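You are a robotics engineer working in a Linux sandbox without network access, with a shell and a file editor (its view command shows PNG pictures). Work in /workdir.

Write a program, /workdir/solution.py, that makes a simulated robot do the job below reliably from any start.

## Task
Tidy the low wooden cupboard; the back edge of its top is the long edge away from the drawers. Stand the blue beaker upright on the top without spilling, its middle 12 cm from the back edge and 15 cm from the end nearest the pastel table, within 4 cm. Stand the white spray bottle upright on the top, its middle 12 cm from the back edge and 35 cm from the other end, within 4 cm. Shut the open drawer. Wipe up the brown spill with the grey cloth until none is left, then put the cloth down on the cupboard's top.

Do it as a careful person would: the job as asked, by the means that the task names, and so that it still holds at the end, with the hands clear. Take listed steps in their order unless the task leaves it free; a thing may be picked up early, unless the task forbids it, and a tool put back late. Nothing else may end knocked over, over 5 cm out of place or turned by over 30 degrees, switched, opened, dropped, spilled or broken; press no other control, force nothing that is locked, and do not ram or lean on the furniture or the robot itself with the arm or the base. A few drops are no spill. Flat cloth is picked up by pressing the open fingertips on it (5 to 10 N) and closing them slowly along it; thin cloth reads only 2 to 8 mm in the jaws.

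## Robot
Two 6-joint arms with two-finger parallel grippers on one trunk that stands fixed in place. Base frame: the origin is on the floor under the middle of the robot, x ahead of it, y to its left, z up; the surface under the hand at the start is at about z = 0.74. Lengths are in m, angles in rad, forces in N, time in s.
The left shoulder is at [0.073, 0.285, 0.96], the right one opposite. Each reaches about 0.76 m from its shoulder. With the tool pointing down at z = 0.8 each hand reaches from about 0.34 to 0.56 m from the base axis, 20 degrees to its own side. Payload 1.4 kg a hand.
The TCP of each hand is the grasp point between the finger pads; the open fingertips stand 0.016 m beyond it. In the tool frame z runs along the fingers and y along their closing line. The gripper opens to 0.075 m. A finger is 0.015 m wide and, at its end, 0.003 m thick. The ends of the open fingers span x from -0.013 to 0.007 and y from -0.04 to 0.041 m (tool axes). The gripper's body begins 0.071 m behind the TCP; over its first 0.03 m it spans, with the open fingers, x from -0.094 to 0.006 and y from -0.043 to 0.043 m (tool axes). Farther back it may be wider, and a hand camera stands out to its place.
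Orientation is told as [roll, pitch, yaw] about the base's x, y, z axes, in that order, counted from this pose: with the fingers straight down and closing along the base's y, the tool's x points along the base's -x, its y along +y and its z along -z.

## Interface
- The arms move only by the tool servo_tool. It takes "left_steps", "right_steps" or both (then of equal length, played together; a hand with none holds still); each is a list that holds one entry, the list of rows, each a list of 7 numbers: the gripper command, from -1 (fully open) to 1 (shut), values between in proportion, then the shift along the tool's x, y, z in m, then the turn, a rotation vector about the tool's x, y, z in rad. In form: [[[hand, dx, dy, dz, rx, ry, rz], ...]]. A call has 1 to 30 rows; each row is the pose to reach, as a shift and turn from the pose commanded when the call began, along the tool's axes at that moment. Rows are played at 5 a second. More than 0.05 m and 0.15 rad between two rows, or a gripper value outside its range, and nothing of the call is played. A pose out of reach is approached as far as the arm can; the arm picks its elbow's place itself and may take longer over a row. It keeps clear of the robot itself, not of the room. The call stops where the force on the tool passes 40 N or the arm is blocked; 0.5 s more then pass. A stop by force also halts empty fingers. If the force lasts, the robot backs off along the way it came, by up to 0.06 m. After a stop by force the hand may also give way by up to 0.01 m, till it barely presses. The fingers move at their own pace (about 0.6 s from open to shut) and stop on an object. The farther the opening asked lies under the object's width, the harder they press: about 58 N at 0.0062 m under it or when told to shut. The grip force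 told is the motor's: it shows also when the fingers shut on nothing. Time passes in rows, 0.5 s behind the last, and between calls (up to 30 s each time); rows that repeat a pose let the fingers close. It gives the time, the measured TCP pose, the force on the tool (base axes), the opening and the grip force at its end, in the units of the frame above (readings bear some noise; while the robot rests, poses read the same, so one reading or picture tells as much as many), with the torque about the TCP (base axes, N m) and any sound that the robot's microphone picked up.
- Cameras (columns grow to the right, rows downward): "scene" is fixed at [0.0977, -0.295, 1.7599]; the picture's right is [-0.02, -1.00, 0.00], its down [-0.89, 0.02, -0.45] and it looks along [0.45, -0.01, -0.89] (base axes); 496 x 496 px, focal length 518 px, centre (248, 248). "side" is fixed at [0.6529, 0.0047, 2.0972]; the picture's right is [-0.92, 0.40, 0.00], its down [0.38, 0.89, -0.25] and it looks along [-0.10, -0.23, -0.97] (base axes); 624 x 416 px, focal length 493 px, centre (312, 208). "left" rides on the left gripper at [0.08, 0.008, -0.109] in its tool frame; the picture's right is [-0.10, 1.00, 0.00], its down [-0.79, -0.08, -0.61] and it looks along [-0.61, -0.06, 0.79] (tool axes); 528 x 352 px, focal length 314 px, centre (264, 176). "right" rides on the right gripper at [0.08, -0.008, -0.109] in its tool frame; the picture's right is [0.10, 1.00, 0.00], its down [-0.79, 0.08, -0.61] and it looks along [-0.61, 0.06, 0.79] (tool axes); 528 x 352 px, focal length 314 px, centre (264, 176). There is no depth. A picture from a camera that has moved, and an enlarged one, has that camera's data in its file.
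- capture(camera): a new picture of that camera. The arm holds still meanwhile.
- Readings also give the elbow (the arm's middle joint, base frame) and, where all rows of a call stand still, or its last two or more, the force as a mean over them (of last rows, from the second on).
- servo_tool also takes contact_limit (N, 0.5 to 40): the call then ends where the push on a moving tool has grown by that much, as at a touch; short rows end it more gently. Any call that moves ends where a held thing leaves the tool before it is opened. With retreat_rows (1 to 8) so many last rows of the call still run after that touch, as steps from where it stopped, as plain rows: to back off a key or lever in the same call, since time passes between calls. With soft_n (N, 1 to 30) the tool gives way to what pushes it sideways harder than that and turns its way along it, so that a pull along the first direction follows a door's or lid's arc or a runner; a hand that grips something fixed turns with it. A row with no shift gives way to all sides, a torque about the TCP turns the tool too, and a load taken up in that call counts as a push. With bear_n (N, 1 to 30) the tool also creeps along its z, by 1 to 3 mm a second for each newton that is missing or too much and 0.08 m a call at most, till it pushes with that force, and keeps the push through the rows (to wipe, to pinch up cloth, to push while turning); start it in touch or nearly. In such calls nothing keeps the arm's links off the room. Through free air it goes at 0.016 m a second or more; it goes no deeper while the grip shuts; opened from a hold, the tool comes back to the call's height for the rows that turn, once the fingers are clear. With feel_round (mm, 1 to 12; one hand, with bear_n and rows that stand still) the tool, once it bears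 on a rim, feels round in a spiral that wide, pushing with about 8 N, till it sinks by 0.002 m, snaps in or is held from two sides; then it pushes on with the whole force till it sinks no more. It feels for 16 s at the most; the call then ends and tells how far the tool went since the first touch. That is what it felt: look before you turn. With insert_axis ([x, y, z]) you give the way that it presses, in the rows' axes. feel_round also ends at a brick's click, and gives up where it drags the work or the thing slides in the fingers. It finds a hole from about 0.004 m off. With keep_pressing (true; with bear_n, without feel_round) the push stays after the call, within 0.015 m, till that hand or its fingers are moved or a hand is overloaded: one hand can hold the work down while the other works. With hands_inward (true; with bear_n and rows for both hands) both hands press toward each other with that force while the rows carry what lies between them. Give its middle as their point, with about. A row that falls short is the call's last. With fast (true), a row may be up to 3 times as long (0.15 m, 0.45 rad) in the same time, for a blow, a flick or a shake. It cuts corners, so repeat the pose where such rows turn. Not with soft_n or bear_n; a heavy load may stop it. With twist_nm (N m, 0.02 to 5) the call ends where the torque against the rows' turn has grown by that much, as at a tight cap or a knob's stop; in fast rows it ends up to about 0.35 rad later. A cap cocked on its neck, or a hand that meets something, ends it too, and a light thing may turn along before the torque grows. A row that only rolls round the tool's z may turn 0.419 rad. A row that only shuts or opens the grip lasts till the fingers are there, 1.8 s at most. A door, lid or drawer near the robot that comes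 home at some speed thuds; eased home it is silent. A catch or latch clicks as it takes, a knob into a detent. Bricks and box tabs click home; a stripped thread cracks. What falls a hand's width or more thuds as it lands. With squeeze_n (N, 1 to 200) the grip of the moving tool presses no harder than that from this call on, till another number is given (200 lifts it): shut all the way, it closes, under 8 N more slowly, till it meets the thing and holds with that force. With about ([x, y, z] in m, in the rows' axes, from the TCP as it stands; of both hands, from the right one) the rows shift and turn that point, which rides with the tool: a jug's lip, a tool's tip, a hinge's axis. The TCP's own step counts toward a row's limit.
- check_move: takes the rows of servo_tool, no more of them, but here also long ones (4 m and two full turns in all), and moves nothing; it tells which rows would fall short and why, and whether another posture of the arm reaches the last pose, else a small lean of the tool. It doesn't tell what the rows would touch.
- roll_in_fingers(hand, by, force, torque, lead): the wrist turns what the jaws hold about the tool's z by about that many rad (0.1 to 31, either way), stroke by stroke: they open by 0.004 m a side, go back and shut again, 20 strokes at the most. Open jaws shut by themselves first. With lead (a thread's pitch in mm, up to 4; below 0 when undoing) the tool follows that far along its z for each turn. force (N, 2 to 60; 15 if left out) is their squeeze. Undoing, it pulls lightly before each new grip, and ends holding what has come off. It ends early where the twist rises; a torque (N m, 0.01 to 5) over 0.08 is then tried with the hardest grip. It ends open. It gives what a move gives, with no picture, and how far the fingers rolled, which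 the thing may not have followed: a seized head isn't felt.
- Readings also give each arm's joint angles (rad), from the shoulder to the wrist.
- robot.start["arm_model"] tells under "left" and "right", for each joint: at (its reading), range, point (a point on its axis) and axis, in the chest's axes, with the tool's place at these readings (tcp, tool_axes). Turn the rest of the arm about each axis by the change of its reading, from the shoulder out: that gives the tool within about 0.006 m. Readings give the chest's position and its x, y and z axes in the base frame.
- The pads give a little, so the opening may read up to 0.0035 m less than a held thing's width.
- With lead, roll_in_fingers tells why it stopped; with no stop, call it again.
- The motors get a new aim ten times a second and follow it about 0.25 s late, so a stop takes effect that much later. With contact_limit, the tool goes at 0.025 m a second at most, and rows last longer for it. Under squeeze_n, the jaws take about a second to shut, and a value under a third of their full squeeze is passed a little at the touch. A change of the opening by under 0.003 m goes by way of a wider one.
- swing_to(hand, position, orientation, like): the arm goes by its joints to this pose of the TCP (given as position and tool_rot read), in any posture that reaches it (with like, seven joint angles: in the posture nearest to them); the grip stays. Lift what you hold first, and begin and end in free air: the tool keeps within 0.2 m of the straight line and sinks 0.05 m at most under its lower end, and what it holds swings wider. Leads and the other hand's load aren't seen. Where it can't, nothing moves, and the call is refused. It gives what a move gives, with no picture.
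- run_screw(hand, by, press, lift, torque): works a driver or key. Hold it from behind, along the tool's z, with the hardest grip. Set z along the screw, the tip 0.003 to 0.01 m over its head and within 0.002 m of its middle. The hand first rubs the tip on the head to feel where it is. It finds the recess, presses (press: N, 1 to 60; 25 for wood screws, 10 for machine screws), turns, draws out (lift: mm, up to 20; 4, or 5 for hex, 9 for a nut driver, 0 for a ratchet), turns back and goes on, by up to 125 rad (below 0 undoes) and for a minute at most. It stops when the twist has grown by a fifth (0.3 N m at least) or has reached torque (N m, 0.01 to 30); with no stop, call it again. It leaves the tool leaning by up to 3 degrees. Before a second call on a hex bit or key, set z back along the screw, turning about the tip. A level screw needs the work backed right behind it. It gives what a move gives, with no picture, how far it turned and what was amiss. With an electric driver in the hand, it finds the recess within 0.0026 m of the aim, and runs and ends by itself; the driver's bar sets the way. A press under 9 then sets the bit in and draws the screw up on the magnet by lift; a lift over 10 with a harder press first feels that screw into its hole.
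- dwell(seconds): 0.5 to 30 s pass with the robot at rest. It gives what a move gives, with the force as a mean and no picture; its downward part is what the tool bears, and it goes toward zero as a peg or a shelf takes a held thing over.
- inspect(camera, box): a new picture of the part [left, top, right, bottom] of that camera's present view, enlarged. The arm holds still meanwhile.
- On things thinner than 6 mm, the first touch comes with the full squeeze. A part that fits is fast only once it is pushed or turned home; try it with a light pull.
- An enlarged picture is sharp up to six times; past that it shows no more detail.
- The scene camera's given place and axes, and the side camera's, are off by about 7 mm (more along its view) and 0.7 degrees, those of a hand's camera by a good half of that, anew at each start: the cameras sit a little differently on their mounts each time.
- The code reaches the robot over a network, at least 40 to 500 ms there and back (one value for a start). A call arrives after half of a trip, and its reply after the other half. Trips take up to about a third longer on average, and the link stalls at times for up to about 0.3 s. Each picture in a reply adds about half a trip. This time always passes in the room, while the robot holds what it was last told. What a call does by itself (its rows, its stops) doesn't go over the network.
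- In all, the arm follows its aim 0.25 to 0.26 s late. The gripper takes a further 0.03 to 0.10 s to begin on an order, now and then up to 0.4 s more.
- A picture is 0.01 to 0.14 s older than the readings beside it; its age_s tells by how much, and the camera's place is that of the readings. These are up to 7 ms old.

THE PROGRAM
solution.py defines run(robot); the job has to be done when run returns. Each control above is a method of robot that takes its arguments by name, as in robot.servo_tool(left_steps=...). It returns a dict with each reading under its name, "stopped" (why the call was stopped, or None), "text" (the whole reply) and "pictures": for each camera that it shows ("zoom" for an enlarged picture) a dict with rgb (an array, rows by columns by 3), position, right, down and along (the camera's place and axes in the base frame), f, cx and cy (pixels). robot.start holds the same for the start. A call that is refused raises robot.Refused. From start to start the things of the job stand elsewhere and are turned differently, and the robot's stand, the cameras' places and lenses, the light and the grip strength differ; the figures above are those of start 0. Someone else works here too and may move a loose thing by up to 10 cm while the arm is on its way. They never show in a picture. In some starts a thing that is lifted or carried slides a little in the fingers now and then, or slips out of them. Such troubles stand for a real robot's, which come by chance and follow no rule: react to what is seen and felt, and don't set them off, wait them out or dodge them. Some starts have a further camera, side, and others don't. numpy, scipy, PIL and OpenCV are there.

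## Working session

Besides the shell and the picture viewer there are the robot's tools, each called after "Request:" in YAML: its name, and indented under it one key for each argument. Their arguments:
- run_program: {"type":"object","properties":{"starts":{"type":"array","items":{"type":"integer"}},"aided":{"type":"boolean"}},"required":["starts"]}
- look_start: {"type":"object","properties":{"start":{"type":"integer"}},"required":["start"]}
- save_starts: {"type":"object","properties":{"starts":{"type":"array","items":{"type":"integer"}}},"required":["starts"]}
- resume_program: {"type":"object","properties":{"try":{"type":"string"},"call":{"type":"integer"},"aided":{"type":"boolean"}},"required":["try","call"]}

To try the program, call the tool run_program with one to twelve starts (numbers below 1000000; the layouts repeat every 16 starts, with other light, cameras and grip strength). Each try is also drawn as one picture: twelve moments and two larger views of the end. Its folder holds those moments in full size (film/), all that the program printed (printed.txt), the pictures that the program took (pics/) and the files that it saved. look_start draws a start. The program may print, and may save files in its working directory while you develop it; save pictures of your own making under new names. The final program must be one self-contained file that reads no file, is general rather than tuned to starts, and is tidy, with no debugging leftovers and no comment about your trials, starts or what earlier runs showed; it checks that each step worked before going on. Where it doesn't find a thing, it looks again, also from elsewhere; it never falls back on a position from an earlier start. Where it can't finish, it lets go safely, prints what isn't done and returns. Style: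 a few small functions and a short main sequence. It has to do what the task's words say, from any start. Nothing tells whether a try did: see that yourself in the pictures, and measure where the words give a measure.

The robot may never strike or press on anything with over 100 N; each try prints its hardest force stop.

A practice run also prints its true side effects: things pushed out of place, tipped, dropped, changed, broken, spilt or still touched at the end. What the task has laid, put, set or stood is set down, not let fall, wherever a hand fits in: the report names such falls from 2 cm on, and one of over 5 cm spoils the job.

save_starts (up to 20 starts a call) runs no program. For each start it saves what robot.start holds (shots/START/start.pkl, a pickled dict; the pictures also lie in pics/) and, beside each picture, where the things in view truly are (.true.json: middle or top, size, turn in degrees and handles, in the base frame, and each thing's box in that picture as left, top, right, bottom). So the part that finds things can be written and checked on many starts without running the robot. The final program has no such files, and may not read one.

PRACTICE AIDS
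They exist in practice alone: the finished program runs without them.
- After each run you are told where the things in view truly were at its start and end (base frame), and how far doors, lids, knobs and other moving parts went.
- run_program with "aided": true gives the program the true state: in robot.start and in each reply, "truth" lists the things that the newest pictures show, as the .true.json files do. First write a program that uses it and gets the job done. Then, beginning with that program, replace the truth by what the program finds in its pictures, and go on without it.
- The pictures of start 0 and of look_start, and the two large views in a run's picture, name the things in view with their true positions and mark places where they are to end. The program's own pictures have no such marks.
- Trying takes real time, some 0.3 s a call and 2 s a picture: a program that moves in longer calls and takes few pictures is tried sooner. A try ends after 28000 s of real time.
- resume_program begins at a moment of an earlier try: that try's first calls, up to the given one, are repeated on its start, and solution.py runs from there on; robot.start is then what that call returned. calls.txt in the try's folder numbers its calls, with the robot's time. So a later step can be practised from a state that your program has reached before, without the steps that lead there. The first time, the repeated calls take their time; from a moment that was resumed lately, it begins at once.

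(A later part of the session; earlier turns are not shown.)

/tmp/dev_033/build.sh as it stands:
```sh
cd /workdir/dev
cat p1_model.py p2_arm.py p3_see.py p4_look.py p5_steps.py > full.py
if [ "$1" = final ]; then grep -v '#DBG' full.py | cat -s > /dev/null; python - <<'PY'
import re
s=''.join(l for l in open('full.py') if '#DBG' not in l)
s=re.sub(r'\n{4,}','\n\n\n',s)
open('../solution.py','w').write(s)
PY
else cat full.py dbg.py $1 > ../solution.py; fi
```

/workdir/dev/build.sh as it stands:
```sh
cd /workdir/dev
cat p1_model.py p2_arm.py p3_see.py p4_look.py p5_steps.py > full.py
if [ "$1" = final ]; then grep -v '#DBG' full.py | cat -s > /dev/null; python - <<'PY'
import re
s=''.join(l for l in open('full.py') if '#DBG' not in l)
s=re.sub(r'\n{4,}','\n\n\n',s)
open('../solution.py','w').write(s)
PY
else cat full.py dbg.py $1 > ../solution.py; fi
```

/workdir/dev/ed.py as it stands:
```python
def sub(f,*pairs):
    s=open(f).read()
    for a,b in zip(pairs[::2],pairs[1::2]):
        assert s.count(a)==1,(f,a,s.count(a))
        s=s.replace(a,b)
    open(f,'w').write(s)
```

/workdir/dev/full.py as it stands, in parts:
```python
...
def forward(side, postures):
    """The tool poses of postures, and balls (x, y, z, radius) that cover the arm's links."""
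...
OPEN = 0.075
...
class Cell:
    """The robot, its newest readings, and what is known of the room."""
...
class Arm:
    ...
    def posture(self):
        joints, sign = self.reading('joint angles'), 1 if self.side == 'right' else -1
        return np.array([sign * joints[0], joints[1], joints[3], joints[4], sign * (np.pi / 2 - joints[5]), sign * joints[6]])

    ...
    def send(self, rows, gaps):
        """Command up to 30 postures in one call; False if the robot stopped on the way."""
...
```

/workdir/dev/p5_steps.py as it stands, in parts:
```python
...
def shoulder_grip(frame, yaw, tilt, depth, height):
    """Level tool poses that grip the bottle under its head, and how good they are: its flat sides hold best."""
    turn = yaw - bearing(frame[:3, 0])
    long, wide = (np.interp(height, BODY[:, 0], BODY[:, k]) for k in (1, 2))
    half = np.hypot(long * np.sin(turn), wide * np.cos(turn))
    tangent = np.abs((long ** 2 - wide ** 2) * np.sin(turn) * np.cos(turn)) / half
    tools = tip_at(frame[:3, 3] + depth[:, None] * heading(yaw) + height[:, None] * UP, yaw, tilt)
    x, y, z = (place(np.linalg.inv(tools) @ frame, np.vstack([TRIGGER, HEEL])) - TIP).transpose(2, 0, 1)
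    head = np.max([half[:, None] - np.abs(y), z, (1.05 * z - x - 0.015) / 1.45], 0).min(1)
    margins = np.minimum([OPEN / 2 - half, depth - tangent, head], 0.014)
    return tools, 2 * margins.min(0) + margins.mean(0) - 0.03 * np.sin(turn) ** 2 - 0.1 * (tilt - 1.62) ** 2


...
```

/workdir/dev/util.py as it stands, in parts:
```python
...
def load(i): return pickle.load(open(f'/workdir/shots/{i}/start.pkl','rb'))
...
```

```bash
cd /workdir/dev; export OMP_NUM_THREADS=1; nproc; python - <<'E'
from ed import sub
sub('p5_steps.py',"- 0.03 * np.sin(turn) ** 2 - 0.1 * (tilt - 1.62) ** 2","- 0.03 * askew - 0.05 * askew ** 2 - 0.1 * (tilt - 1.62) ** 2",
"    margins = np.minimum([OPEN / 2 - half, depth - tangent, head], 0.014)\n","    margins, askew = np.minimum([OPEN / 2 - half, depth - tangent, head], 0.014), np.sin(turn) ** 2\n")
E
bash build.sh; for g in "0 1 2 3" "4 5 6 7" "8 9 10 11" "12 13 14 15 26"; do python t_plan.py bottle $g > /tmp/pl_${g:0:2}x.txt 2>&1 & done 2>/dev/null; wait; python t_plan.py bottle $(seq 0 15) 26 | grep -v "   t " | paste - - | cut -c1-190
```

```text
1
0	   plan bottle right 0.0394 [-0.564  0.047  0.     1.618  0.019  0.153] turn 34 room [0.042] elbow [1.53 1.25 0.65 0.66 1.56 1.96 1.95 2.28]
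1	   plan bottle left 0.0654 [0.074 0.344 0.002 1.525 0.013 0.135] turn 0 room [0.043] elbow [2.55 2.29 1.93 1.93 2.18 2.22 2.22 2.45]
2	   plan bottle right 0.0716 [-0.188 -0.018  0.     1.609  0.018  0.142] turn 181 room [0.034] elbow [1.87 1.54 0.96 0.97 1.33 1.59 1.58 1.97]
3	   plan bottle right 0.0668 [-0.221 -0.04   0.001  1.651  0.02   0.149] turn 14 room [0.03] elbow [1.76 1.41 0.73 0.75 1.27 1.6  1.58 1.98]
4	   plan bottle right 0.041 [0.9   0.8   0.    1.579 0.02  0.148] turn 336 room [0.048] elbow [1.78 1.71 1.56 1.56 1.94 2.24 2.23 2.26]
5	   plan bottle right 0.0604 [0.448 0.649 0.    1.533 0.014 0.136] turn 1 room [0.043] elbow [2.33 2.13 1.82 1.83 2.11 2.34 2.34 2.44]
6	   plan bottle right 0.0623 [ 0.895 -0.06   0.     1.491  0.018  0.158] turn 180 room [0.07] elbow [1.51 1.44 1.24 1.23 2.08 2.51 2.52 2.73]
7	   plan bottle left 0.0656 [-0.76   0.002  0.     1.543  0.02   0.156] turn 180 room [0.061] elbow [2.17 2.08 1.91 1.91 2.19 2.25 2.25 2.52]
8	   plan bottle right 0.059 [0.081 0.063 0.    1.712 0.015 0.165] turn 336 room [0.03] elbow [1.76 1.41 0.69 0.71 1.29 1.6  1.59 2.  ]
9	   plan bottle left 0.0596 [0.88  0.615 0.003 1.581 0.02  0.136] turn 353 room [0.036] elbow [1.96 1.91 1.78 1.78 2.04 2.09 2.08 2.26]
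10	   plan bottle right 0.0161 [ 0.632 -0.185  0.     1.616  0.016  0.14 ] turn 147 room [0.03] elbow [1.51 1.27 0.77 0.79 1.58 1.89 1.88 2.22]
11	   plan bottle right 0.0672 [0.63  0.011 0.    1.62  0.02  0.142] turn 351 room [0.031] elbow [1.55 1.31 0.83 0.85 1.57 1.89 1.88 2.23]
12	   plan bottle right 0.067 [-0.646 -0.029  0.     1.618  0.02   0.142] turn 9 room [0.031] elbow [1.53 1.3  0.83 0.85 1.54 1.89 1.88 2.23]
13	   plan bottle right 0.0481 [0.9   0.834 0.    1.577 0.02  0.141] turn 347 room [0.042] elbow [1.27 1.13 0.82 0.84 1.7  2.21 2.21 2.21]
14	   plan bottle right 0.0375 [0.714 0.706 0.001 1.567 0.02  0.152] turn 326 room [0.054] elbow [1.45 1.23 0.77 0.77 1.78 2.3  2.3  2.38]
15	   plan bottle right 0.0626 [ 0.878 -0.011  0.     1.489  0.02   0.157] turn 180 room [0.07] elbow [1.63 1.55 1.37 1.36 2.1  2.5  2.52 2.73]
26	   plan bottle right 0.0161 [ 0.632 -0.185  0.     1.616  0.016  0.14 ] turn 147 room [0.03] elbow [1.51 1.27 0.77 0.79 1.58 1.89 1.88 2.22]
```

Request:
run_program:
  starts: [10,26,138,170,186,202,218,160,144,190]

```text
start 10: the program ran to its end; ended at 288 s after 145 calls; force stops 0; side effects: none; picture: runs/052_start10/film.png
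truly, at the start (base frame, m): water beaker middle [0.631, -0.565, 0.805], turned -62.0 degrees; low cupboard top top [0.506, -0.435, 0.74], turned -135.0 degrees; cleaning spray middle [0.772, -0.385, 0.875], turned 63.0 degrees; top low cupboard drawer middle [0.371, -0.301, 0.355], slid to 0.1 (shut 0.0, open 0.365); dusting rag middle [0.637, -0.173, 0.743]; sponge middle [0.366, -0.511, 0.756]; right low cupboard door middle [0.181, -0.425, 0.61], turned to 0.0 degrees (shut 0.0, open 108.0)
truly, at the end (base frame, m): water beaker middle [0.386, -0.715, 0.805], turned -83.0 degrees; low cupboard top top [0.506, -0.435, 0.74], turned -135.0 degrees; cleaning spray middle [0.653, -0.443, 0.875], turned -10.0 degrees; top low cupboard drawer middle [0.442, -0.371, 0.355], slid to -0.0 (shut 0.0, open 0.365); dusting rag middle [0.609, -0.231, 0.754]
truly, parts that move: top low cupboard drawer slides from 0 (shut) to 365 (open) mm: 100 at the start, -0 to 100 on the way, -0 at the end; right low cupboard door turns from 0 (shut) to 108 (open) degrees: 0 at the start, 0 to 0 on the way, 0 at the end; cleaning spray trigger turns from 0 (shut) to 20 (open) degrees: -0 at the start, -0 to -0 on the way, -0 at the end; left low cupboard door turns from 0 (shut) to 108 (open) degrees: 0 at the start, 0 to 0 on the way, 0 at the end
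Done: stand the beaker at its place
Done: stand the bottle at its place
Done: shut the drawer
Done: wipe up the spill and put the cloth down

start 26: the program ran to its end; ended at 306 s after 148 calls; force stops 0; side effects: none; picture: runs/052_start26/film.png
truly, at the start (base frame, m): water beaker middle [0.631, -0.565, 0.805], turned -62.0 degrees; low cupboard top top [0.506, -0.435, 0.74], turned -135.0 degrees; cleaning spray middle [0.772, -0.385, 0.875], turned 63.0 degrees; top low cupboard drawer middle [0.371, -0.301, 0.355], slid to 0.1 (shut 0.0, open 0.365); dusting rag middle [0.637, -0.173, 0.743]; sponge middle [0.366, -0.511, 0.756]; right low cupboard door middle [0.181, -0.425, 0.61], turned to 0.0 degrees (shut 0.0, open 108.0)
truly, at the end (base frame, m): water beaker middle [0.381, -0.722, 0.805], turned -98.0 degrees; low cupboard top top [0.506, -0.435, 0.74], turned -135.0 degrees; cleaning spray middle [0.623, -0.437, 0.875], turned -8.0 degrees; top low cupboard drawer middle [0.442, -0.371, 0.355], slid to -0.0 (shut 0.0, open 0.365); dusting rag middle [0.589, -0.228, 0.753]
truly, parts that move: top low cupboard drawer slides from 0 (shut) to 365 (open) mm: 100 at the start, -0 to 100 on the way, -0 at the end; right low cupboard door turns from 0 (shut) to 108 (open) degrees: 0 at the start, 0 to 0 on the way, 0 at the end; cleaning spray trigger turns from 0 (shut) to 20 (open) degrees: -0 at the start, -0 to -0 on the way, -0 at the end; left low cupboard door turns from 0 (shut) to 108 (open) degrees: 0 at the start, 0 to 0 on the way, 0 at the end; bottom low cupboard drawer slides from 0 (shut) to 365 (open) mm: 0 at the start, 0 to 0 on the way, 0 at the end
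Done: stand the beaker at its place
Done: stand the bottle at its place
Done: shut the drawer
Done: wipe up the spill and put the cloth down

start 138: the program ran to its end; ended at 282 s after 145 calls; force stops 0; side effects: none; picture: runs/052_start138/film.png
truly, at the start (base frame, m): water beaker middle [0.632, -0.565, 0.805], turned -62.0 degrees; low cupboard top top [0.506, -0.435, 0.74], turned -135.0 degrees; cleaning spray middle [0.772, -0.385, 0.875], turned 63.0 degrees; top low cupboard drawer middle [0.371, -0.3, 0.355], slid to 0.1 (shut 0.0, open 0.365); dusting rag middle [0.637, -0.172, 0.743]; sponge middle [0.366, -0.51, 0.756]; right low cupboard door middle [0.181, -0.425, 0.61], turned to 0.0 degrees (shut 0.0, open 108.0); left low cupboard door middle [0.496, -0.11, 0.61], turned to 0.0 degrees (shut 0.0, open 108.0); spare rice jar middle [-0.065, -0.843, 0.807], turned -135.0 degrees
truly, at the end (base frame, m): water beaker middle [0.387, -0.715, 0.805], turned -94.0 degrees; low cupboard top top [0.506, -0.435, 0.74], turned -135.0 degrees; cleaning spray middle [0.656, -0.46, 0.875], turned -19.0 degrees; top low cupboard drawer middle [0.442, -0.371, 0.355], slid to 0.0007 (shut 0.0, open 0.365); dusting rag middle [0.592, -0.192, 0.752]
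truly, parts that move: top low cupboard drawer slides from 0 (shut) to 365 (open) mm: 100 at the start, 0.7 to 100 on the way, 0.7 at the end; right low cupboard door turns from 0 (shut) to 108 (open) degrees: 0 at the start, 0 to 0 on the way, 0 at the end; left low cupboard door turns from 0 (shut) to 108 (open) degrees: 0 at the start, 0 to 0 on the way, 0 at the end; cleaning spray trigger turns from 0 (shut) to 20 (open) degrees: -0 at the start, -0 to -0 on the way, -0 at the end
Done: stand the beaker at its place
Done: stand the bottle at its place
Done: shut the drawer
Done: wipe up the spill and put the cloth down

start 170: the program ran to its end; ended at 308 s after 150 calls; force stops 0; side effects: none; picture: runs/052_start170/film.png
truly, at the start (base frame, m): water beaker middle [0.632, -0.565, 0.805], turned -62.0 degrees; low cupboard top top [0.506, -0.435, 0.74], turned -135.0 degrees; cleaning spray middle [0.772, -0.385, 0.875], turned 63.0 degrees; top low cupboard drawer middle [0.371, -0.3, 0.355], slid to 0.1 (shut 0.0, open 0.365); dusting rag middle [0.637, -0.172, 0.743]; sponge middle [0.366, -0.51, 0.756]; right low cupboard door middle [0.181, -0.425, 0.61], turned to 0.0 degrees (shut 0.0, open 108.0); lid middle [-0.065, -0.843, 0.877], turned -135.0 degrees; spare rice jar middle [-0.065, -0.843, 0.807], turned -135.0 degrees
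truly, at the end (base frame, m): water beaker middle [0.366, -0.709, 0.805], turned -78.0 degrees; low cupboard top top [0.506, -0.435, 0.74], turned -135.0 degrees; cleaning spray middle [0.629, -0.45, 0.875], turned -19.0 degrees; top low cupboard drawer middle [0.442, -0.371, 0.355], slid to -0.0 (shut 0.0, open 0.365); dusting rag middle [0.595, -0.233, 0.757]
truly, parts that move: top low cupboard drawer slides from 0 (shut) to 365 (open) mm: 100 at the start, -0 to 100 on the way, -0 at the end; right low cupboard door turns from 0 (shut) to 108 (open) degrees: 0 at the start, 0 to 0 on the way, 0 at the end; cleaning spray trigger turns from 0 (shut) to 20 (open) degrees: -0 at the start, -0 to -0 on the way, -0 at the end; left low cupboard door turns from 0 (shut) to 108 (open) degrees: 0 at the start, 0 to 0 on the way, 0 at the end
Done: stand the beaker at its place
Done: stand the bottle at its place
Done: shut the drawer
Done: wipe up the spill and put the cloth down

start 186: the program ran to its end; ended at 305 s after 146 calls; force stops 0; side effects: none; picture: runs/052_start186/film.png
truly, at the start (base frame, m): water beaker middle [0.632, -0.565, 0.805], turned -62.0 degrees; low cupboard top top [0.506, -0.435, 0.74], turned -135.0 degrees; cleaning spray middle [0.772, -0.385, 0.875], turned 63.0 degrees; top low cupboard drawer middle [0.371, -0.3, 0.355], slid to 0.1 (shut 0.0, open 0.365); dusting rag middle [0.637, -0.172, 0.743]; sponge middle [0.366, -0.51, 0.756]; right low cupboard door middle [0.181, -0.425, 0.61], turned to 0.0 degrees (shut 0.0, open 108.0); spare rice jar middle [-0.065, -0.843, 0.807], turned -135.0 degrees; left low cupboard door middle [0.496, -0.11, 0.61], turned to 0.0 degrees (shut 0.0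, open 108.0)
truly, at the end (base frame, m): water beaker middle [0.378, -0.715, 0.805], turned -87.0 degrees; low cupboard top top [0.506, -0.435, 0.74], turned -135.0 degrees; cleaning spray middle [0.632, -0.453, 0.875], turned -15.0 degrees; top low cupboard drawer middle [0.442, -0.371, 0.355], slid to -0.0 (shut 0.0, open 0.365); dusting rag middle [0.591, -0.218, 0.754]
truly, parts that move: top low cupboard drawer slides from 0 (shut) to 365 (open) mm: 100 at the start, -0 to 100 on the way, -0 at the end; right low cupboard door turns from 0 (shut) to 108 (open) degrees: 0 at the start, 0 to 0 on the way, 0 at the end; left low cupboard door turns from 0 (shut) to 108 (open) degrees: 0 at the start, 0 to 0 on the way, 0 at the end; cleaning spray trigger turns from 0 (shut) to 20 (open) degrees: -0 at the start, -0 to -0 on the way, -0 at the end
Done: stand the beaker at its place
Done: stand the bottle at its place
Done: shut the drawer
Done: wipe up the spill and put the cloth down

start 202: the program ran to its end; ended at 319 s after 165 calls; force stops 0; side effects: none; picture: runs/052_start202/film.png
truly, at the start (base frame, m): water beaker middle [0.632, -0.565, 0.805], turned -62.0 degrees; low cupboard top top [0.506, -0.435, 0.74], turned -135.0 degrees; cleaning spray middle [0.772, -0.385, 0.875], turned 63.0 degrees; top low cupboard drawer middle [0.371, -0.3, 0.355], slid to 0.1 (shut 0.0, open 0.365); dusting rag middle [0.637, -0.172, 0.743]; sponge middle [0.366, -0.51, 0.756]; right low cupboard door middle [0.181, -0.425, 0.61], turned to 0.0 degrees (shut 0.0, open 108.0); left low cupboard door middle [0.496, -0.11, 0.61], turned to 0.0 degrees (shut 0.0, open 108.0)
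truly, at the end (base frame, m): water beaker middle [0.383, -0.714, 0.805], turned -91.0 degrees; low cupboard top top [0.506, -0.435, 0.74], turned -135.0 degrees; cleaning spray middle [0.633, -0.437, 0.875], turned -10.0 degrees; top low cupboard drawer middle [0.442, -0.371, 0.355], slid to 0.0001 (shut 0.0, open 0.365); dusting rag middle [0.61, -0.214, 0.756]
truly, parts that move: top low cupboard drawer slides from 0 (shut) to 365 (open) mm: 100 at the start, 0.1 to 100 on the way, 0.1 at the end; right low cupboard door turns from 0 (shut) to 108 (open) degrees: 0 at the start, 0 to 0 on the way, 0 at the end; left low cupboard door turns from 0 (shut) to 108 (open) degrees: 0 at the start, 0 to 0 on the way, 0 at the end; cleaning spray trigger turns from 0 (shut) to 20 (open) degrees: -0 at the start, -0 to -0 on the way, -0 at the end
Trouble: the beaker is not in the fingers
Done: stand the beaker at its place
Done: stand the bottle at its place
Done: shut the drawer
Done: wipe up the spill and put the cloth down

start 218: the program ran to its end; ended at 911 s after 741 calls; force stops 0; side effects: none; picture: runs/052_start218/film.png
truly, at the start (base frame, m): water beaker middle [0.631, -0.565, 0.805], turned -62.0 degrees; low cupboard top top [0.506, -0.435, 0.74], turned -135.0 degrees; cleaning spray middle [0.772, -0.385, 0.875], turned 63.0 degrees; top low cupboard drawer middle [0.371, -0.301, 0.355], slid to 0.1 (shut 0.0, open 0.365); dusting rag middle [0.637, -0.173, 0.743]; sponge middle [0.366, -0.511, 0.756]; right low cupboard door middle [0.181, -0.425, 0.61], turned to 0.0 degrees (shut 0.0, open 108.0); lid middle [-0.065, -0.843, 0.877], turned -135.0 degrees; spare rice jar middle [-0.065, -0.843, 0.807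], turned -135.0 degrees; left low cupboard door middle [0.496, -0.11, 0.61], turned to 0.0 degrees (shut 0.0, open 108.0)
truly, at the end (base frame, m): water beaker middle [0.379, -0.717, 0.805], turned -83.0 degrees; low cupboard top top [0.506, -0.435, 0.74], turned -135.0 degrees; cleaning spray middle [0.775, -0.402, 0.875], turned 28.0 degrees; top low cupboard drawer middle [0.371, -0.301, 0.355], slid to 0.1 (shut 0.0, open 0.365); dusting rag middle [0.637, -0.173, 0.743]; cleaning spray trigger middle [0.742, -0.419, 0.965], turned to -0.0 degrees (shut 0.0, open 20.0); sponge middle [0.366, -0.511, 0.756]
truly, parts that move: top low cupboard drawer slides from 0 (shut) to 365 (open) mm: 100 at the start, 100 to 100 on the way, 100 at the end; right low cupboard door turns from 0 (shut) to 108 (open) degrees: 0 at the start, 0 to 0 on the way, 0 at the end; left low cupboard door turns from 0 (shut) to 108 (open) degrees: 0 at the start, 0 to 0 on the way, 0 at the end; cleaning spray trigger turns from 0 (shut) to 20 (open) degrees: -0 at the start, -0 to -0 on the way, -0 at the end
Trouble: the right arm was stopped: stopped in row 14 (right hand): the arm was blocked (hand on something outside); the commanded pose is now the measured one
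Trouble: the bottle is not in the fingers
Trouble: the bottle is not in the fingers
Trouble: the bottle is not in the fingers
Trouble: the bottle is not in the fingers
Trouble: the bottle is not in the fingers
Trouble: row 1 steps farther than a row can; nothing moved
Trouble: row 1 steps farther than a row can; nothing moved
Trouble: row 1 steps farther than a row can; nothing moved
Trouble: row 1 steps farther than a row can; nothing moved
Trouble: row 1 steps farther than a row can; nothing moved
Trouble: row 1 steps farther than a row can; nothing moved
Trouble: the bottle is not in the fingers
Trouble: the bottle is not in the fingers
Trouble: the bottle is not in the fingers
Trouble: the bottle is not in the fingers
Trouble: the bottle is not in the fingers
Trouble: the bottle is not in the fingers
Done: stand the beaker at its place
Not done: stand the bottle at its place
Not done: shut the drawer
Not done: wipe up the spill and put the cloth down

start 160: the program ran to its end; ended at 326 s after 134 calls; force stops 0; side effects: none; picture: runs/052_start160/film.png
truly, at the start (base frame, m): water beaker middle [0.464, -0.585, 0.805], turned 99.0 degrees; low cupboard top top [0.506, -0.364, 0.74], turned -135.0 degrees; cleaning spray middle [0.787, -0.207, 0.875], turned 121.0 degrees; top low cupboard drawer middle [0.371, -0.23, 0.355], slid to 0.1 (shut 0.0, open 0.365); dusting rag middle [0.637, -0.102, 0.743]; sponge middle [0.385, -0.421, 0.756]; lid middle [-0.065, -0.772, 0.877], turned -135.0 degrees; spare rice jar middle [-0.065, -0.772, 0.807], turned -135.0 degrees; left low cupboard door middle [0.496, -0.039, 0.61], turned to 0.0 degrees (shut 0.0, open 108.0); right low cupboard door middle [0.181, -0.355, 0.61],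 turned to 0.0 degrees (shut 0.0, open 108.0)
truly, at the end (base frame, m): water beaker middle [0.371, -0.643, 0.805], turned 83.0 degrees; low cupboard top top [0.506, -0.364, 0.74], turned -135.0 degrees; cleaning spray middle [0.641, -0.359, 0.875], turned 174.0 degrees; top low cupboard drawer middle [0.442, -0.301, 0.355], slid to -0.0 (shut 0.0, open 0.365); dusting rag middle [0.595, -0.103, 0.753]
truly, parts that move: top low cupboard drawer slides from 0 (shut) to 365 (open) mm: 100 at the start, -0 to 100 on the way, -0 at the end; left low cupboard door turns from 0 (shut) to 108 (open) degrees: 0 at the start, 0 to 0 on the way, 0 at the end; right low cupboard door turns from 0 (shut) to 108 (open) degrees: 0 at the start, 0 to 0 on the way, 0 at the end; cleaning spray trigger turns from 0 (shut) to 20 (open) degrees: -0 at the start, -0 to -0 on the way, -0 at the end
Done: stand the beaker at its place
Done: stand the bottle at its place
Done: shut the drawer
Done: wipe up the spill and put the cloth down

start 144: the program ran to its end; ended at 295 s after 147 calls; force stops 0; side effects: none; picture: runs/052_start144/film.png
truly, at the start (base frame, m): water beaker middle [0.464, -0.585, 0.805], turned 99.0 degrees; low cupboard top top [0.506, -0.364, 0.74], turned -135.0 degrees; cleaning spray middle [0.787, -0.206, 0.875], turned 121.0 degrees; top low cupboard drawer middle [0.371, -0.23, 0.355], slid to 0.1 (shut 0.0, open 0.365); dusting rag middle [0.637, -0.102, 0.743]; sponge middle [0.385, -0.421, 0.756]; lid middle [-0.065, -0.772, 0.877], turned -135.0 degrees; spare rice jar middle [-0.065, -0.772, 0.807], turned -135.0 degrees; right low cupboard door middle [0.181, -0.355, 0.61], turned to 0.0 degrees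 (shut 0.0, open 108.0)
truly, at the end (base frame, m): water beaker middle [0.36, -0.64, 0.805], turned 94.0 degrees; low cupboard top top [0.506, -0.364, 0.74], turned -135.0 degrees; cleaning spray middle [0.632, -0.357, 0.875], turned -170.0 degrees; top low cupboard drawer middle [0.442, -0.3, 0.355], slid to -0.0 (shut 0.0, open 0.365); dusting rag middle [0.604, -0.161, 0.757]; sponge middle [0.377, -0.435, 0.756]
truly, parts that move: top low cupboard drawer slides from 0 (shut) to 365 (open) mm: 100 at the start, -0 to 100 on the way, -0 at the end; right low cupboard door turns from 0 (shut) to 108 (open) degrees: 0 at the start, 0 to 0 on the way, 0 at the end; cleaning spray trigger turns from 0 (shut) to 20 (open) degrees: -0 at the start, -0 to -0 on the way, -0 at the end; left low cupboard door turns from 0 (shut) to 108 (open) degrees: 0 at the start, 0 to 0 on the way, 0 at the end
Done: stand the beaker at its place
Done: stand the bottle at its place
Done: shut the drawer
Done: wipe up the spill and put the cloth down

start 190: the program ran to its end; ended at 302 s after 135 calls; force stops 0; side effects: none; picture: runs/052_start190/film.png
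truly, at the start (base frame, m): water beaker middle [0.157, -0.627, 0.805], turned 105.0 degrees; low cupboard top top [0.3, -0.515, 0.74], turned -180.0 degrees; cleaning spray middle [0.698, -0.602, 0.875], turned -131.0 degrees; top low cupboard drawer middle [0.3, -0.325, 0.355], slid to 0.1 (shut 0.0, open 0.365); dusting rag middle [0.578, -0.422, 0.743]; sponge middle [0.055, -0.47, 0.756]
truly, at the end (base frame, m): water beaker middle [-0.005, -0.616, 0.805], turned 72.0 degrees; low cupboard top top [0.3, -0.515, 0.74], turned -180.0 degrees; cleaning spray middle [0.4, -0.623, 0.875], turned -157.0 degrees; top low cupboard drawer middle [0.3, -0.425, 0.355], slid to -0.0 (shut 0.0, open 0.365); dusting rag middle [0.561, -0.386, 0.754]; lid middle [-0.392, -0.4, 0.877], turned -180.0 degrees; sponge middle [0.055, -0.47, 0.756]
truly, parts that move: top low cupboard drawer slides from 0 (shut) to 365 (open) mm: 100 at the start, -0 to 100 on the way, -0 at the end; right low cupboard door turns from 0 (shut) to 108 (open) degrees: 0 at the start, 0 to 0 on the way, 0 at the end; cleaning spray trigger turns from 0 (shut) to 20 (open) degrees: -0 at the start, -0 to -0 on the way, -0 at the end; left low cupboard door turns from 0 (shut) to 108 (open) degrees: 0 at the start, 0 to 0 on the way, 0 at the end
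Done: stand the beaker at its place
Done: stand the bottle at its place
Done: shut the drawer
Done: wipe up the spill and put the cloth down
```

```bash
cd /workdir; python dev/t_slip.py bottle 052; python dev/t_slip.py beaker 052; grep -h "OFF bottle" runs/052_*/trace.txt | head -60
```

```text
052_26   L10 r turn 158 tilt 1.59 0.020 0.135 el 0.72 gap 50.4>49.4 dz 9 d 13 
052_10   L10 r turn 157 tilt 1.58 0.020 0.135 el 0.72 gap 52.0>51.5 dz 8 d 12 
052_138  L10 r turn 157 tilt 1.59 0.019 0.135 el 0.72 gap 48.4>48.6 dz 7 d 12 
052_170  L10 r turn 157 tilt 1.55 0.020 0.135 el 0.72 gap 51.5>49.4 dz 10 d 13 
052_218  L10 r turn 157 tilt 1.59 0.019 0.135 el 0.72 gap 47.8>0.0 dz 138 d 5 in row 15
052_186  L10 r turn 156 tilt 1.59 0.020 0.135 el 0.72 gap 53.1>46.8 dz 9 d 13 
052_202  L10 r turn 156 tilt 1.60 0.020 0.135 el 0.72 gap 45.0>44.9 dz 7 d 13 
052_144  L0  r turn  26 tilt 1.68 0.020 0.157 el 0.79 gap 43.8>42.7 dz 2 d 22 
052_160  L0  r turn  27 tilt 1.67 0.020 0.156 el 0.74 gap 43.4>43.4 dz 3 d 22 
052_190  L14 r turn 326 tilt 1.56 0.019 0.153 el 0.69 gap 43.1>40.2 dz 2 d 30 
052_160  L0  r turn 106 tilt 0.45 -0.999 0.000 el 1.37 gap 4.5>4.5 dz 2 d 12 
052_144  L0  r turn 110 tilt 0.45 -0.884 0.000 el 1.41 gap 4.1>4.1 dz 2 d 12 
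052_190  L14 r turn 107 tilt 0.45 0.575 0.000 el 2.23 gap 4.6>4.7 dz 2 d 16 
052_202  L10 r turn  88 tilt 0.53 0.782 0.000 el 0.94 gap 5.1>5.1 dz 0 d 8 
052_170  L10 r turn  92 tilt 0.76 -0.929 0.000 el 0.93 gap 4.1>4.1 dz 3 d 32 
052_138  L10 r turn 108 tilt 0.78 0.178 0.000 el 0.92 gap 5.1>5.1 dz 2 d 30 
052_10   L10 r turn 130 tilt 0.79 0.269 0.000 el 0.92 gap 5.3>4.0 dz 3 d 30 
052_186  L10 r turn 124 tilt 0.81 0.934 0.000 el 0.92 gap 4.1>4.1 dz 1 d 30 
052_26   L10 r turn  83 tilt 0.82 -0.925 0.000 el 0.92 gap 4.8>4.8 dz 2 d 32 
052_218  L10 r turn 104 tilt 0.82 0.005 0.000 el 0.91 gap 5.1>4.8 dz 1 d 30 
052_202  L10 r turn 109 tilt 0.82 -0.038 0.000 el 0.91 gap 4.8>0.0 dz 40 d 32 in row 24
OFF bottle [-0.1178  0.0427  0.    ]
OFF bottle [0.0033 0.0043 0.    ]
OFF bottle [0.0034 0.0044 0.    ]
OFF bottle [-0.1357  0.0444 -0.    ]
OFF bottle [-0.0008  0.0209  0.    ]
OFF bottle [-0.0007  0.0209  0.    ]
OFF bottle [-0.2131 -0.0205  0.    ]
OFF bottle [ 0.0056 -0.0231 -0.    ]
OFF bottle [ 0.0056 -0.0231  0.    ]
OFF bottle [-0.2098 -0.0234 -0.    ]
OFF bottle [ 0.0022 -0.0182  0.    ]
OFF bottle [ 0.0022 -0.0182  0.    ]
OFF bottle [-0.1236  0.0477 -0.    ]
OFF bottle [ 0.0235 -0.0057 -0.    ]
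OFF bottle [ 0.0235 -0.0056 -0.    ]
OFF bottle [-0.1281  0.0484  0.    ]
OFF bottle [ 0.0201  0.0002 -0.    ]
OFF bottle [0.0201 0.0002 0.    ]
OFF bottle [-0.2962 -0.0183 -0.    ]
OFF bottle [ 0.0001  0.0017 -0.    ]
OFF bottle [ 0.0001  0.0016 -0.    ]
OFF bottle [-0.1311  0.0454  0.    ]
OFF bottle [ 0.0059 -0.0143  0.    ]
OFF bottle [ 0.0057 -0.0142 -0.    ]
OFF bottle [-0.1254  0.0486 -0.    ]
OFF bottle [-0.1151  0.0633  0.    ]
OFF bottle [-0.1151  0.0633  0.    ]
OFF bottle [-0.1151  0.0633  0.    ]
OFF bottle [-0.1152  0.0634  0.    ]
OFF bottle [-0.1151  0.0633 -0.    ]
OFF bottle [-0.1152  0.0633 -0.    ]
OFF bottle [-0.1151  0.0632 -0.    ]
OFF bottle [-0.1152  0.0633  0.    ]
OFF bottle [-0.1152  0.0633 -0.    ]
OFF bottle [-0.1151  0.0633  0.    ]
OFF bottle [-0.1152  0.0633  0.    ]
OFF bottle [-0.1151  0.0634  0.    ]
OFF bottle [-0.1151  0.0633 -0.    ]
OFF bottle [-0.1225  0.047   0.    ]
OFF bottle [ 0.0179 -0.0172 -0.    ]
OFF bottle [ 0.018  -0.0173 -0.    ]
```

```bash
cd /workdir; f=runs/052_start218/trace.txt; n=$(grep -n "TROUBLE" $f | head -1 | cut -d: -f1); sed -n "$((n-8)),$((n+42))p" $f | grep -v "^spot\|^PIC" | cut -c1-250; python - <<'E'
import re
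L=open('/workdir/runs/052_start218/calls.txt').read().split('\n')
for l in L[44:56]: print(l[:300])
E
```

```text
    r 7 t 99.2 [0.7508, -0.3875, 0.8986] err [-0. -1.  3.] F [-16.9, 4.1, 3.3] gap 0.0745 q [-0.33  1.39  0.72 -0.58  1.02  0.04] lag [ -5. -14.  14. -32.   5.  31.]   
    r 1 t 100.0 [0.7525, -0.3876, 0.8956] err [ 1. -1.  0.] F [3.5, -1.1, 0.9] gap 0.0745 q [-0.33  1.39  0.72 -0.57  1.02  0.02] lag [ -3. -11.  10. -30.  -1.  18.]   
    r 1 t 101.7 [0.7538, -0.3896, 0.8985] err [ 3. -3.  3.] F [1.3, -0.8, 1.9] gap 0.0478 q [-0.33  1.4   0.7  -0.56  1.01  0.01] lag [ -5.  -7.  -8. -18.  -3.  11.]   
    r 30 t 105.2 [0.7099, -0.4168, 1.0369] err [ 84.  22. 141.] F [-2.2, 1.4, 2.9] gap 0.0 q [-0.32  0.87  1.47 -1.13  0.59 -0.  ] lag [ -89.   77. -551.  100.  618.   26.]  stopped in row 15 (right hand): the held thing left the tool; the commanded 
    r 1 t 106.0 [0.7104, -0.4165, 1.0359] err [ 1.  0. -1.] F [-4.3, 1.4, 1.6] gap 0.0 q [-0.32  0.87  1.47 -1.13  0.59 -0.03] lag [ -3. -12.  16. -32.   2.   5.]   
    r 1 t 107.0 [0.7105, -0.4184, 1.0386] err [ 1. -2.  2.] F [-3.4, 0.0, 2.5] gap 0.0238 q [-0.32  0.87  1.47 -1.14  0.58 -0.03] lag [ -3. -12.  16. -43.  -7.   0.]   
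    r 14 t 111.0 [0.6388, -0.4526, 1.0199] err [  1. -12. 126.] F [4.3, -3.6, -3.7] gap 0.0238 q [-0.4   0.83  1.83 -1.61  0.58 -0.21] lag [  -2. -112.  -20. -279.  -62.  -30.]  stopped in row 14 (right hand): the arm was blocked (hand on something o
TROUBLE the right arm was stopped: stopped in row 14 (right hand): the arm was blocked (hand on something outside); the commanded pose is now the measured one
    r 30 t 112.7 [0.6413, -0.4529, 1.0118] err [ 639.   94. -136.] F [2.8, -1.2, -3.3] gap 0.0749 q [-0.4   0.83  1.83 -1.57  0.59 -0.21] lag [ 1183.  1305.  -106. -2049.   515.  -197.]   ['stops so far: 1']
    r 4 t 113.5 [0.6413, -0.4529, 1.0118] err [ 639.   94. -136.] F [3.0, -1.2, -4.1] gap 0.0749 q [-0.4   0.83  1.83 -1.57  0.59 -0.21] lag [ 1402.  1583.  -174. -2317.   587.  -206.]   ['stops so far: 1']
OFF bottle [-0.1151  0.0633  0.    ]
plan bottle left -1.3358 [ 0.9    -0.0211  0.0017  1.8     0.02    0.1417] turn 158 room [-1.2] elbow [0.24 0.24 0.24 0.24 0.24 0.24 0.24 0.24]
plan bottle right 0.0681 [ 0.616  -0.0373  0.0003  1.5878  0.0198  0.1352] turn 178 room [0.0327] elbow [1.64 1.41 0.98 0.99 1.67 2.03 2.03 2.34]
    r 10 t 124.4 [0.6413, -0.4527, 1.0124] err [  7.  12. 119.] F [2.8, -1.0, -3.6] gap 0.0749 q [-0.4   0.83  1.83 -1.57  0.59 -0.21] lag [ 115. -130.  188. -508. -390. -231.]   ['stops so far: 1']
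sight bottle 0.36 [0.0038 0.0009 0.0174] [-6.4  0.9  1.2] 
plan bottle right 0.0682 [0.613  0.0079 0.0003 1.597  0.0194 0.1351] turn 178 room [0.0301] elbow [1.63 1.39 0.96 0.95 1.64 2.02 2.02 2.33]
    r 4 t 130.3 [0.6413, -0.4526, 1.0129] err [  3.  12. 104.] F [2.1, -0.9, -2.7] gap 0.0749 q [-0.4   0.83  1.83 -1.57  0.59 -0.21] lag [ 111. -103.  197. -529. -384. -246.]   ['stops so far: 1']
    r 4 t 131.1 [0.6413, -0.4526, 1.0129] err [-50. -15. 102.] F [1.6, -1.5, -3.0] gap 0.0749 q [-0.4   0.83  1.83 -1.57  0.59 -0.21] lag [  17. -209.  433. -664. -290. -240.]   ['stops so far: 1']
    r 9 t 131.9 [0.6413, -0.4527, 1.013] err [-50. -15. 102.] F [1.7, -1.5, -2.8] gap 0.0749 q [-0.4   0.83  1.83 -1.57  0.59 -0.21] lag [   30.  -377.   780. -1196.  -522.  -431.]   ['stops so far: 1']
    r 9 t 132.7 [0.6413, -0.4527, 1.0131] err [-50. -15. 102.] F [1.8, -1.3, -3.9] gap 0.0749 q [-0.4   0.83  1.83 -1.57  0.59 -0.21] lag [   44.  -545.  1126. -1728.  -754.  -623.]   ['stops so far: 1']
    r 9 t 133.5 [0.6413, -0.4527, 1.0131] err [-50. -15. 102.] F [1.3, -1.6, -2.0] gap 0.0749 q [-0.4   0.83  1.83 -1.57  0.59 -0.21] lag [   57.  -712.  1473. -2259.  -986.  -814.]   ['stops so far: 1']
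sight bottle 0.35 [0.0002 0.0016 0.0002] [-5.6  1.9  0.8] 
plan bottle right 0.0682 [ 0.6104 -0.0047  0.0008  1.5958  0.0184  0.135 ] turn 178 room [0.0303] elbow [1.64 1.4  0.97 0.96 1.65 2.02 2.02 2.33]
    r 1 t 139.9 [0.6414, -0.4527, 1.0136] err [-50. -16. 103.] F [1.1, -0.2, -3.1] gap 0.0749 q [-0.4   0.83  1.83 -1.57  0.59 -0.21] lag [   56.  -709.  1465. -2258.  -984.  -813.]   ['stops so far: 1']
    r 9 t 140.7 [0.6414, -0.4527, 1.0136] err [-50. -16. 103.] F [1.5, -0.4, -4.1] gap 0.0749 q [-0.4   0.83  1.83 -1.57  0.59 -0.21] lag [   68.  -874.  1805. -2789. -1215. -1003.]   ['stops so far: 1']
    r 9 t 141.5 [0.6414, -0.4527, 1.0137] err [-50. -16. 103.] F [1.9, -1.1, -3.2] gap 0.0749 q [-0.4   0.83  1.83 -1.57  0.59 -0.21] lag [   80. -1039.  2145. -3320. -1446. -1194.]   ['stops so far: 1']
    r 9 t 142.3 [0.6414, -0.4527, 1.0137] err [-50. -16. 103.] F [1.1, -1.8, -2.7] gap 0.0749 q [-0.4   0.83  1.83 -1.57  0.59 -0.21] lag [   92. -1204.  2485. -3851. -1676. -1384.]   ['stops so far: 1']
    r 9 t 143.1 [0.6414, -0.4527, 1.0138] err [-117.  -50.  101.] F [1.1, -0.7, -2.1] gap 0.0749 q [-0.4   0.83  1.83 -1.57  0.59 -0.21] lag [   -8. -1408.  2919. -4086. -1576. -1378.]   ['stops so far: 1']
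    r 15 t 144.1 [0.6414, -0.4527, 1.0138] err [-117.  -50.  101.] F [2.4, -0.4, -3.8] gap 0.0749 q [-0.4   0.83  1.83 -1.57  0.59 -0.21] lag [  -76. -1736.  3607. -4805. -1727. -1564.]   ['stops so far: 1']
    r 16 t 144.9 [0.6414, -0.4527, 1.0139] err [-117.  -50.  101.] F [2.1, -0.6, -3.1] gap 0.0749 q [-0.4   0.83  1.83 -1.57  0.59 -0.21] lag [ -144. -2063.  4295. -5524. -1877. -1750.]   ['stops so far: 1']
    r 17 t 145.7 [0.6414, -0.4527, 1.0139] err [-117.  -50.  101.] F [1.6, -0.5, -3.4] gap 0.0749 q [-0.4   0.83  1.83 -1.57  0.59 -0.21] lag [ -211. -2391.  4983. -6243. -2028. -1936.]   ['stops so far: 1']
    r 1 t 147.2 [0.6414, -0.4527, 1.014] err [-117.  -50.  101.] F [1.1, -1.9, -2.1] gap 0.0 q [-0.4   0.83  1.83 -1.57  0.59 -0.21] lag [ -211. -2391.  4983. -6243. -2027. -1936.]   ['stops so far: 1']
    r 8 t 148.0 [0.6414, -0.4527, 1.0141] err [0. 0. 0.] F [2.6, -0.5, -2.7] gap 0.0 q [-0.4   0.83  1.83 -1.57  0.59 -0.21] lag [ -126. -1982.  4126. -5346. -1840. -1706.]   ['stops so far: 1']
    r 1 t 149.1 [0.6414, -0.4526, 1.0143] err [0. 0. 0.] F [1.5, -0.4, -2.5] gap 0.0241 q [-0.4   0.83  1.83 -1.57  0.59 -0.21] lag [ -126. -1983.  4126. -5346. -1840. -1706.]   ['stops so far: 1']
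    r 10 t 149.8 [0.6414, -0.4525, 1.0143] err [ 72.  18. 103.] F [2.5, -1.4, -2.5] gap 0.0241 q [-0.4   0.83  1.83 -1.57  0.59 -0.21] lag [  -42. -2028.  3797. -5186. -1869. -1610.]   ['stops so far: 1']
TROUBLE the bottle is not in the fingers
    r 30 t 151.3 [0.6414, -0.4525, 1.0144] err [ 639.   95. -133.] F [0.7, -1.3, -2.1] gap 0.0748 q [-0.4   0.83  1.83 -1.57  0.59 -0.21] lag [ 1350.  1515.  -168. -2230.   565.  -200.]   ['stops so far: 1']
45 107.0 s servo_tool
46 111.0 s servo_tool
47 112.7 s servo_tool
48 113.5 s servo_tool
49 113.5 s capture
50 117.0 s capture
51 124.4 s servo_tool
52 124.5 s capture
53 127.2 s capture
54 130.3 s servo_tool
55 131.1 s servo_tool
56 131.9 s servo_tool
```

View /workdir/runs/052_start218/film.png

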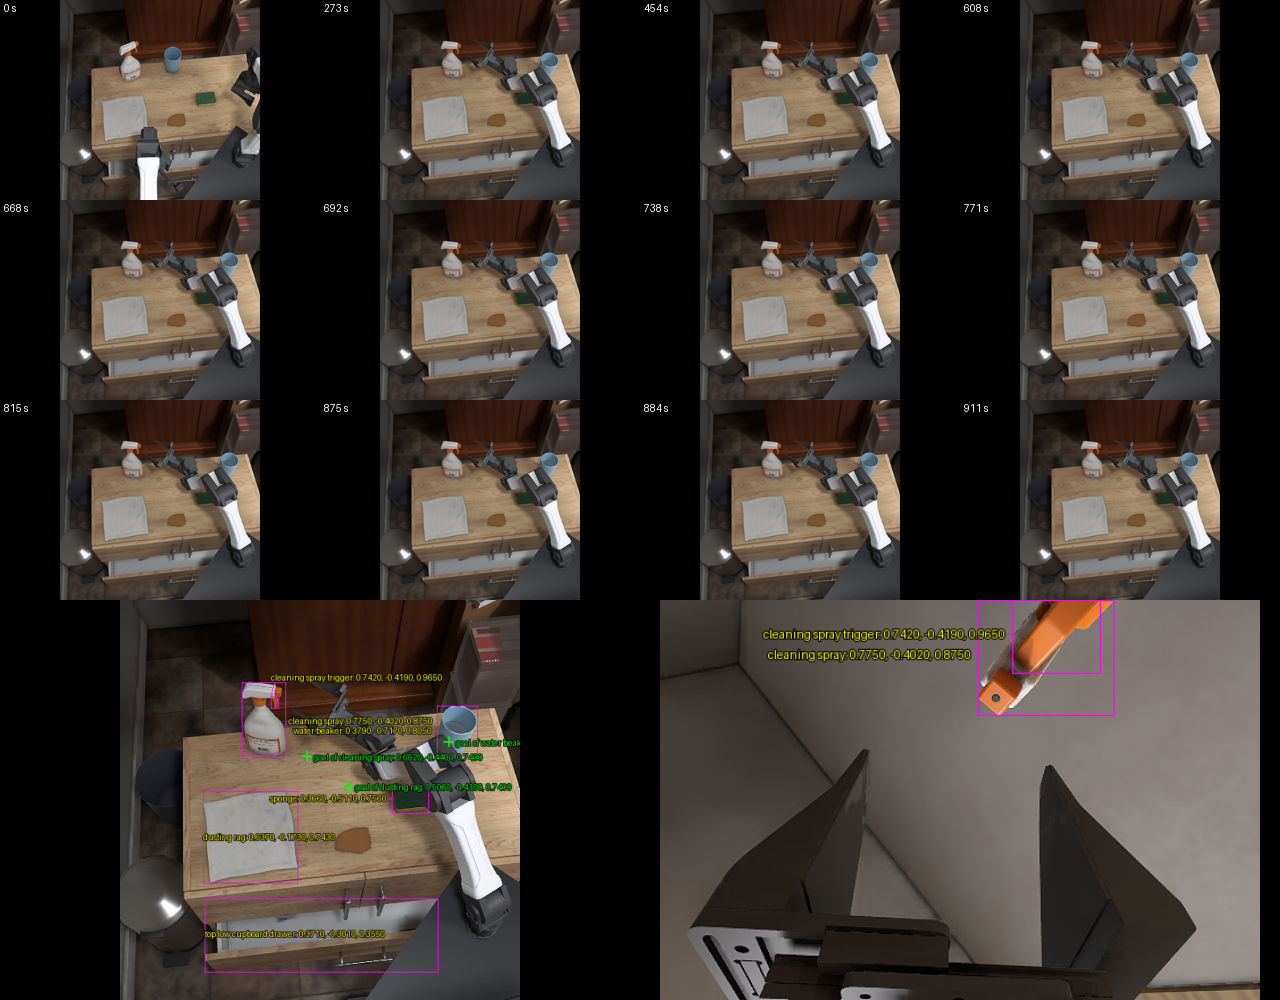

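```bash
cd /workdir/dev; cat > x_stuck.py <<'E'


def run(robot):
    cell = Cell(robot); arm = cell.arms[1]
    def brief(r): return [l[:260] for l in r['text'].split('\n') if not l.startswith(('left_', 'right_', 'chest', 'time'))]
    print('start', brief(robot.start), robot.start['right_joint angles'], list(robot.start.keys()))
    q = arm.posture
    for dq in ((0, 0, 0, 0.1, 0, 0), (0, -0.05, 0, 0, 0, 0), (0, 0, 0, 0, -0.1, 0)):
        arm.told = arm.posture
        rows = np.array([arm.posture + np.array(dq) * k for k in (1, 2)])
        steps = np.linalg.inv(forward(arm.side, arm.told)[0]) @ forward(arm.side, rows)[0]
        table = np.column_stack([[-1, -1], steps[:, :3, 3], Rotation.from_matrix(steps[:, :3, :3]).as_rotvec()])
        print('check', brief(robot.check_move(right_steps=[table.tolist()])))
        arm.send(rows, OPEN)
        print(dq, brief(cell.reply), arm.posture.round(3), [k for k in cell.reply if not k.startswith(('left', 'right_', 'chest'))])
E
bash build.sh x_stuck.py; python - <<'E'
from util import load
s=load(0)
for j in s['arm_model']['right']['joints'] if 'joints' in s['arm_model']['right'] else [s['arm_model']['right']]: print(j)
E
```

```text
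{'at': [-1.03673, 0.05166, 0.0, 1.62176, 1.46398, 1.58319, -1.03707], 'range': [[-2.58309, 3.01942], [-1.53589, 2.05949], [0.0, 0.0], [0.03491, 3.05433], [-1.53589, 1.53589], [0.03491, 3.10669], [-2.05949, 2.05949]], 'point': [[0.06, -0.3, -0.0409], [0.0702, -0.3172, 0.0], [0.0702, -0.3172, 0.0], [0.0771, -0.3289, 0.2636], [0.2043, -0.544, 0.2982], [0.2246, -0.5783, 0.2244], [0.2042, -0.5446, 0.1889]], 'axis': [[0.0, 0.0, 1.0], [0.8607, 0.5091, 0.0], [0.0, 0.0, 0.0], [0.8607, 0.5091, 0.0], [0.8607, 0.5091, 0.0], [-0.5091, 0.8607, -0.0041], [-0.0086, -0.0098, -0.9999]], 'slides': [False, False, False, False, False, False, False], 'tcp': [0.1591, -0.5459, 0.0583], 'tool_axes': [[-1.0, -0.0004, 0.0086], [-0.0004, 1.0, -0.0098], [-0.0086, -0.0098, -0.9999]]}
```

Request:
resume_program:
  try: "052_start218"
  call: 47

```text
start 218: the program ran to its end; ended at 115 s after 6 calls; force stops 0; side effects: none; picture: runs/053_start218/film.png
truly, at the start (base frame, m): water beaker middle [0.631, -0.565, 0.805], turned -62.0 degrees; low cupboard top top [0.506, -0.435, 0.74], turned -135.0 degrees; cleaning spray middle [0.772, -0.385, 0.875], turned 63.0 degrees; top low cupboard drawer middle [0.371, -0.301, 0.355], slid to 0.1 (shut 0.0, open 0.365); dusting rag middle [0.637, -0.173, 0.743]; sponge middle [0.366, -0.511, 0.756]; right low cupboard door middle [0.181, -0.425, 0.61], turned to 0.0 degrees (shut 0.0, open 108.0); lid middle [-0.065, -0.843, 0.877], turned -135.0 degrees; spare rice jar middle [-0.065, -0.843, 0.807], turned -135.0 degrees; left low cupboard door middle [0.496, -0.11, 0.61], turned to 0.0 degrees (shut 0.0, open 108.0)
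truly, at the end (base frame, m): water beaker middle [0.379, -0.717, 0.805], turned -83.0 degrees; low cupboard top top [0.506, -0.435, 0.74], turned -135.0 degrees; cleaning spray middle [0.775, -0.402, 0.875], turned 28.0 degrees; top low cupboard drawer middle [0.371, -0.301, 0.355], slid to 0.1 (shut 0.0, open 0.365); dusting rag middle [0.637, -0.173, 0.743]; cleaning spray trigger middle [0.742, -0.419, 0.965], turned to -0.0 degrees (shut 0.0, open 20.0); sponge middle [0.366, -0.511, 0.756]
truly, parts that move: top low cupboard drawer slides from 0 (shut) to 365 (open) mm: 100 at the start, 100 to 100 on the way, 100 at the end; right low cupboard door turns from 0 (shut) to 108 (open) degrees: 0 at the start, 0 to 0 on the way, 0 at the end; left low cupboard door turns from 0 (shut) to 108 (open) degrees: 0 at the start, 0 to 0 on the way, 0 at the end; cleaning spray trigger turns from 0 (shut) to 20 (open) degrees: -0 at the start, -0 to -0 on the way, -0 at the end
ger_gap', 'left_grip_force', 'left_joint angles', 'left_elbow', 'right_position', 'right_tool_rot', 'right_force', 'right_moment', 'right_finger_gap', 'right_grip_force', 'right_joint angles', 'right_elbow', 'right hand out of reach, approached as far as the arm can', "right joints allow a turn about the tool's z of", 'chest position', 'chest axes', 'stops so far', 'pictures', 'arm_model']
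check ['right hand would fall short: row 1, 2 (row 1: joint 4 at its end (1 is at the shoulder); short by 0.022 m and 0.105 rad; another posture of the arm reaches the last pose)']
(0, 0, 0, 0.1, 0, 0) ['right hand out of reach, approached as far as the arm can: row 1 (row 1: joint 4 at its end (1 is at the shoulder); short by 0.023 m and 0.105 rad)', "right joints allow a turn about the tool's z of: [0.0, 0.0]", 'stops so far: 1'] [-0.398  0.833  1.826 -1.567  0.587 -0.206] ['stopped', 'text', 'time', 'right hand out of reach, approached as far as the arm can', "right joints allow a turn about the tool's z of", 'stops so far', 'pictures']
check ['right hand would fall short: row 1, 2 (row 1: joint 4 at its end (1 is at the shoulder); short by 0.029 m and 0.052 rad; no clear posture reaches the last pose from here; it does with the tool turned by [0.105, 0.087, -0.227] rad about the base axes)']
(0, -0.05, 0, 0, 0, 0) ['right hand out of reach, approached as far as the arm can: row 1 (row 1: joint 4 at its end (1 is at the shoulder); short by 0.029 m and 0.052 rad)', "right joints allow a turn about the tool's z of: [0.0, 0.0]", 'stops so far: 1'] [-0.398  0.831  1.826 -1.567  0.587 -0.206] ['stopped', 'text', 'time', 'right hand out of reach, approached as far as the arm can', "right joints allow a turn about the tool's z of", 'stops so far', 'pictures']
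check ['right hand would fall short: row 1, 2 (row 1: joint 4 at its end (1 is at the shoulder); short by 0.016 m and 0.105 rad; no clear posture reaches the last pose from here; it does with the tool turned by [0.105, 0.105, -0.209] rad about the base axes)']
(0, 0, 0, 0, -0.1, 0) ['right hand out of reach, approached as far as the arm can: row 1 (row 1: joint 4 at its end (1 is at the shoulder); short by 0.017 m and 0.105 rad)', "right joints allow a turn about the tool's z of: [0.0, 0.0]", 'stops so far: 1'] [-0.398  0.831  1.826 -1.567  0.587 -0.206] ['stopped', 'text', 'time', 'right hand out of reach, approached as far as the arm can', "right joints allow a turn about the tool's z of", 'stops so far', 'pictures']
```

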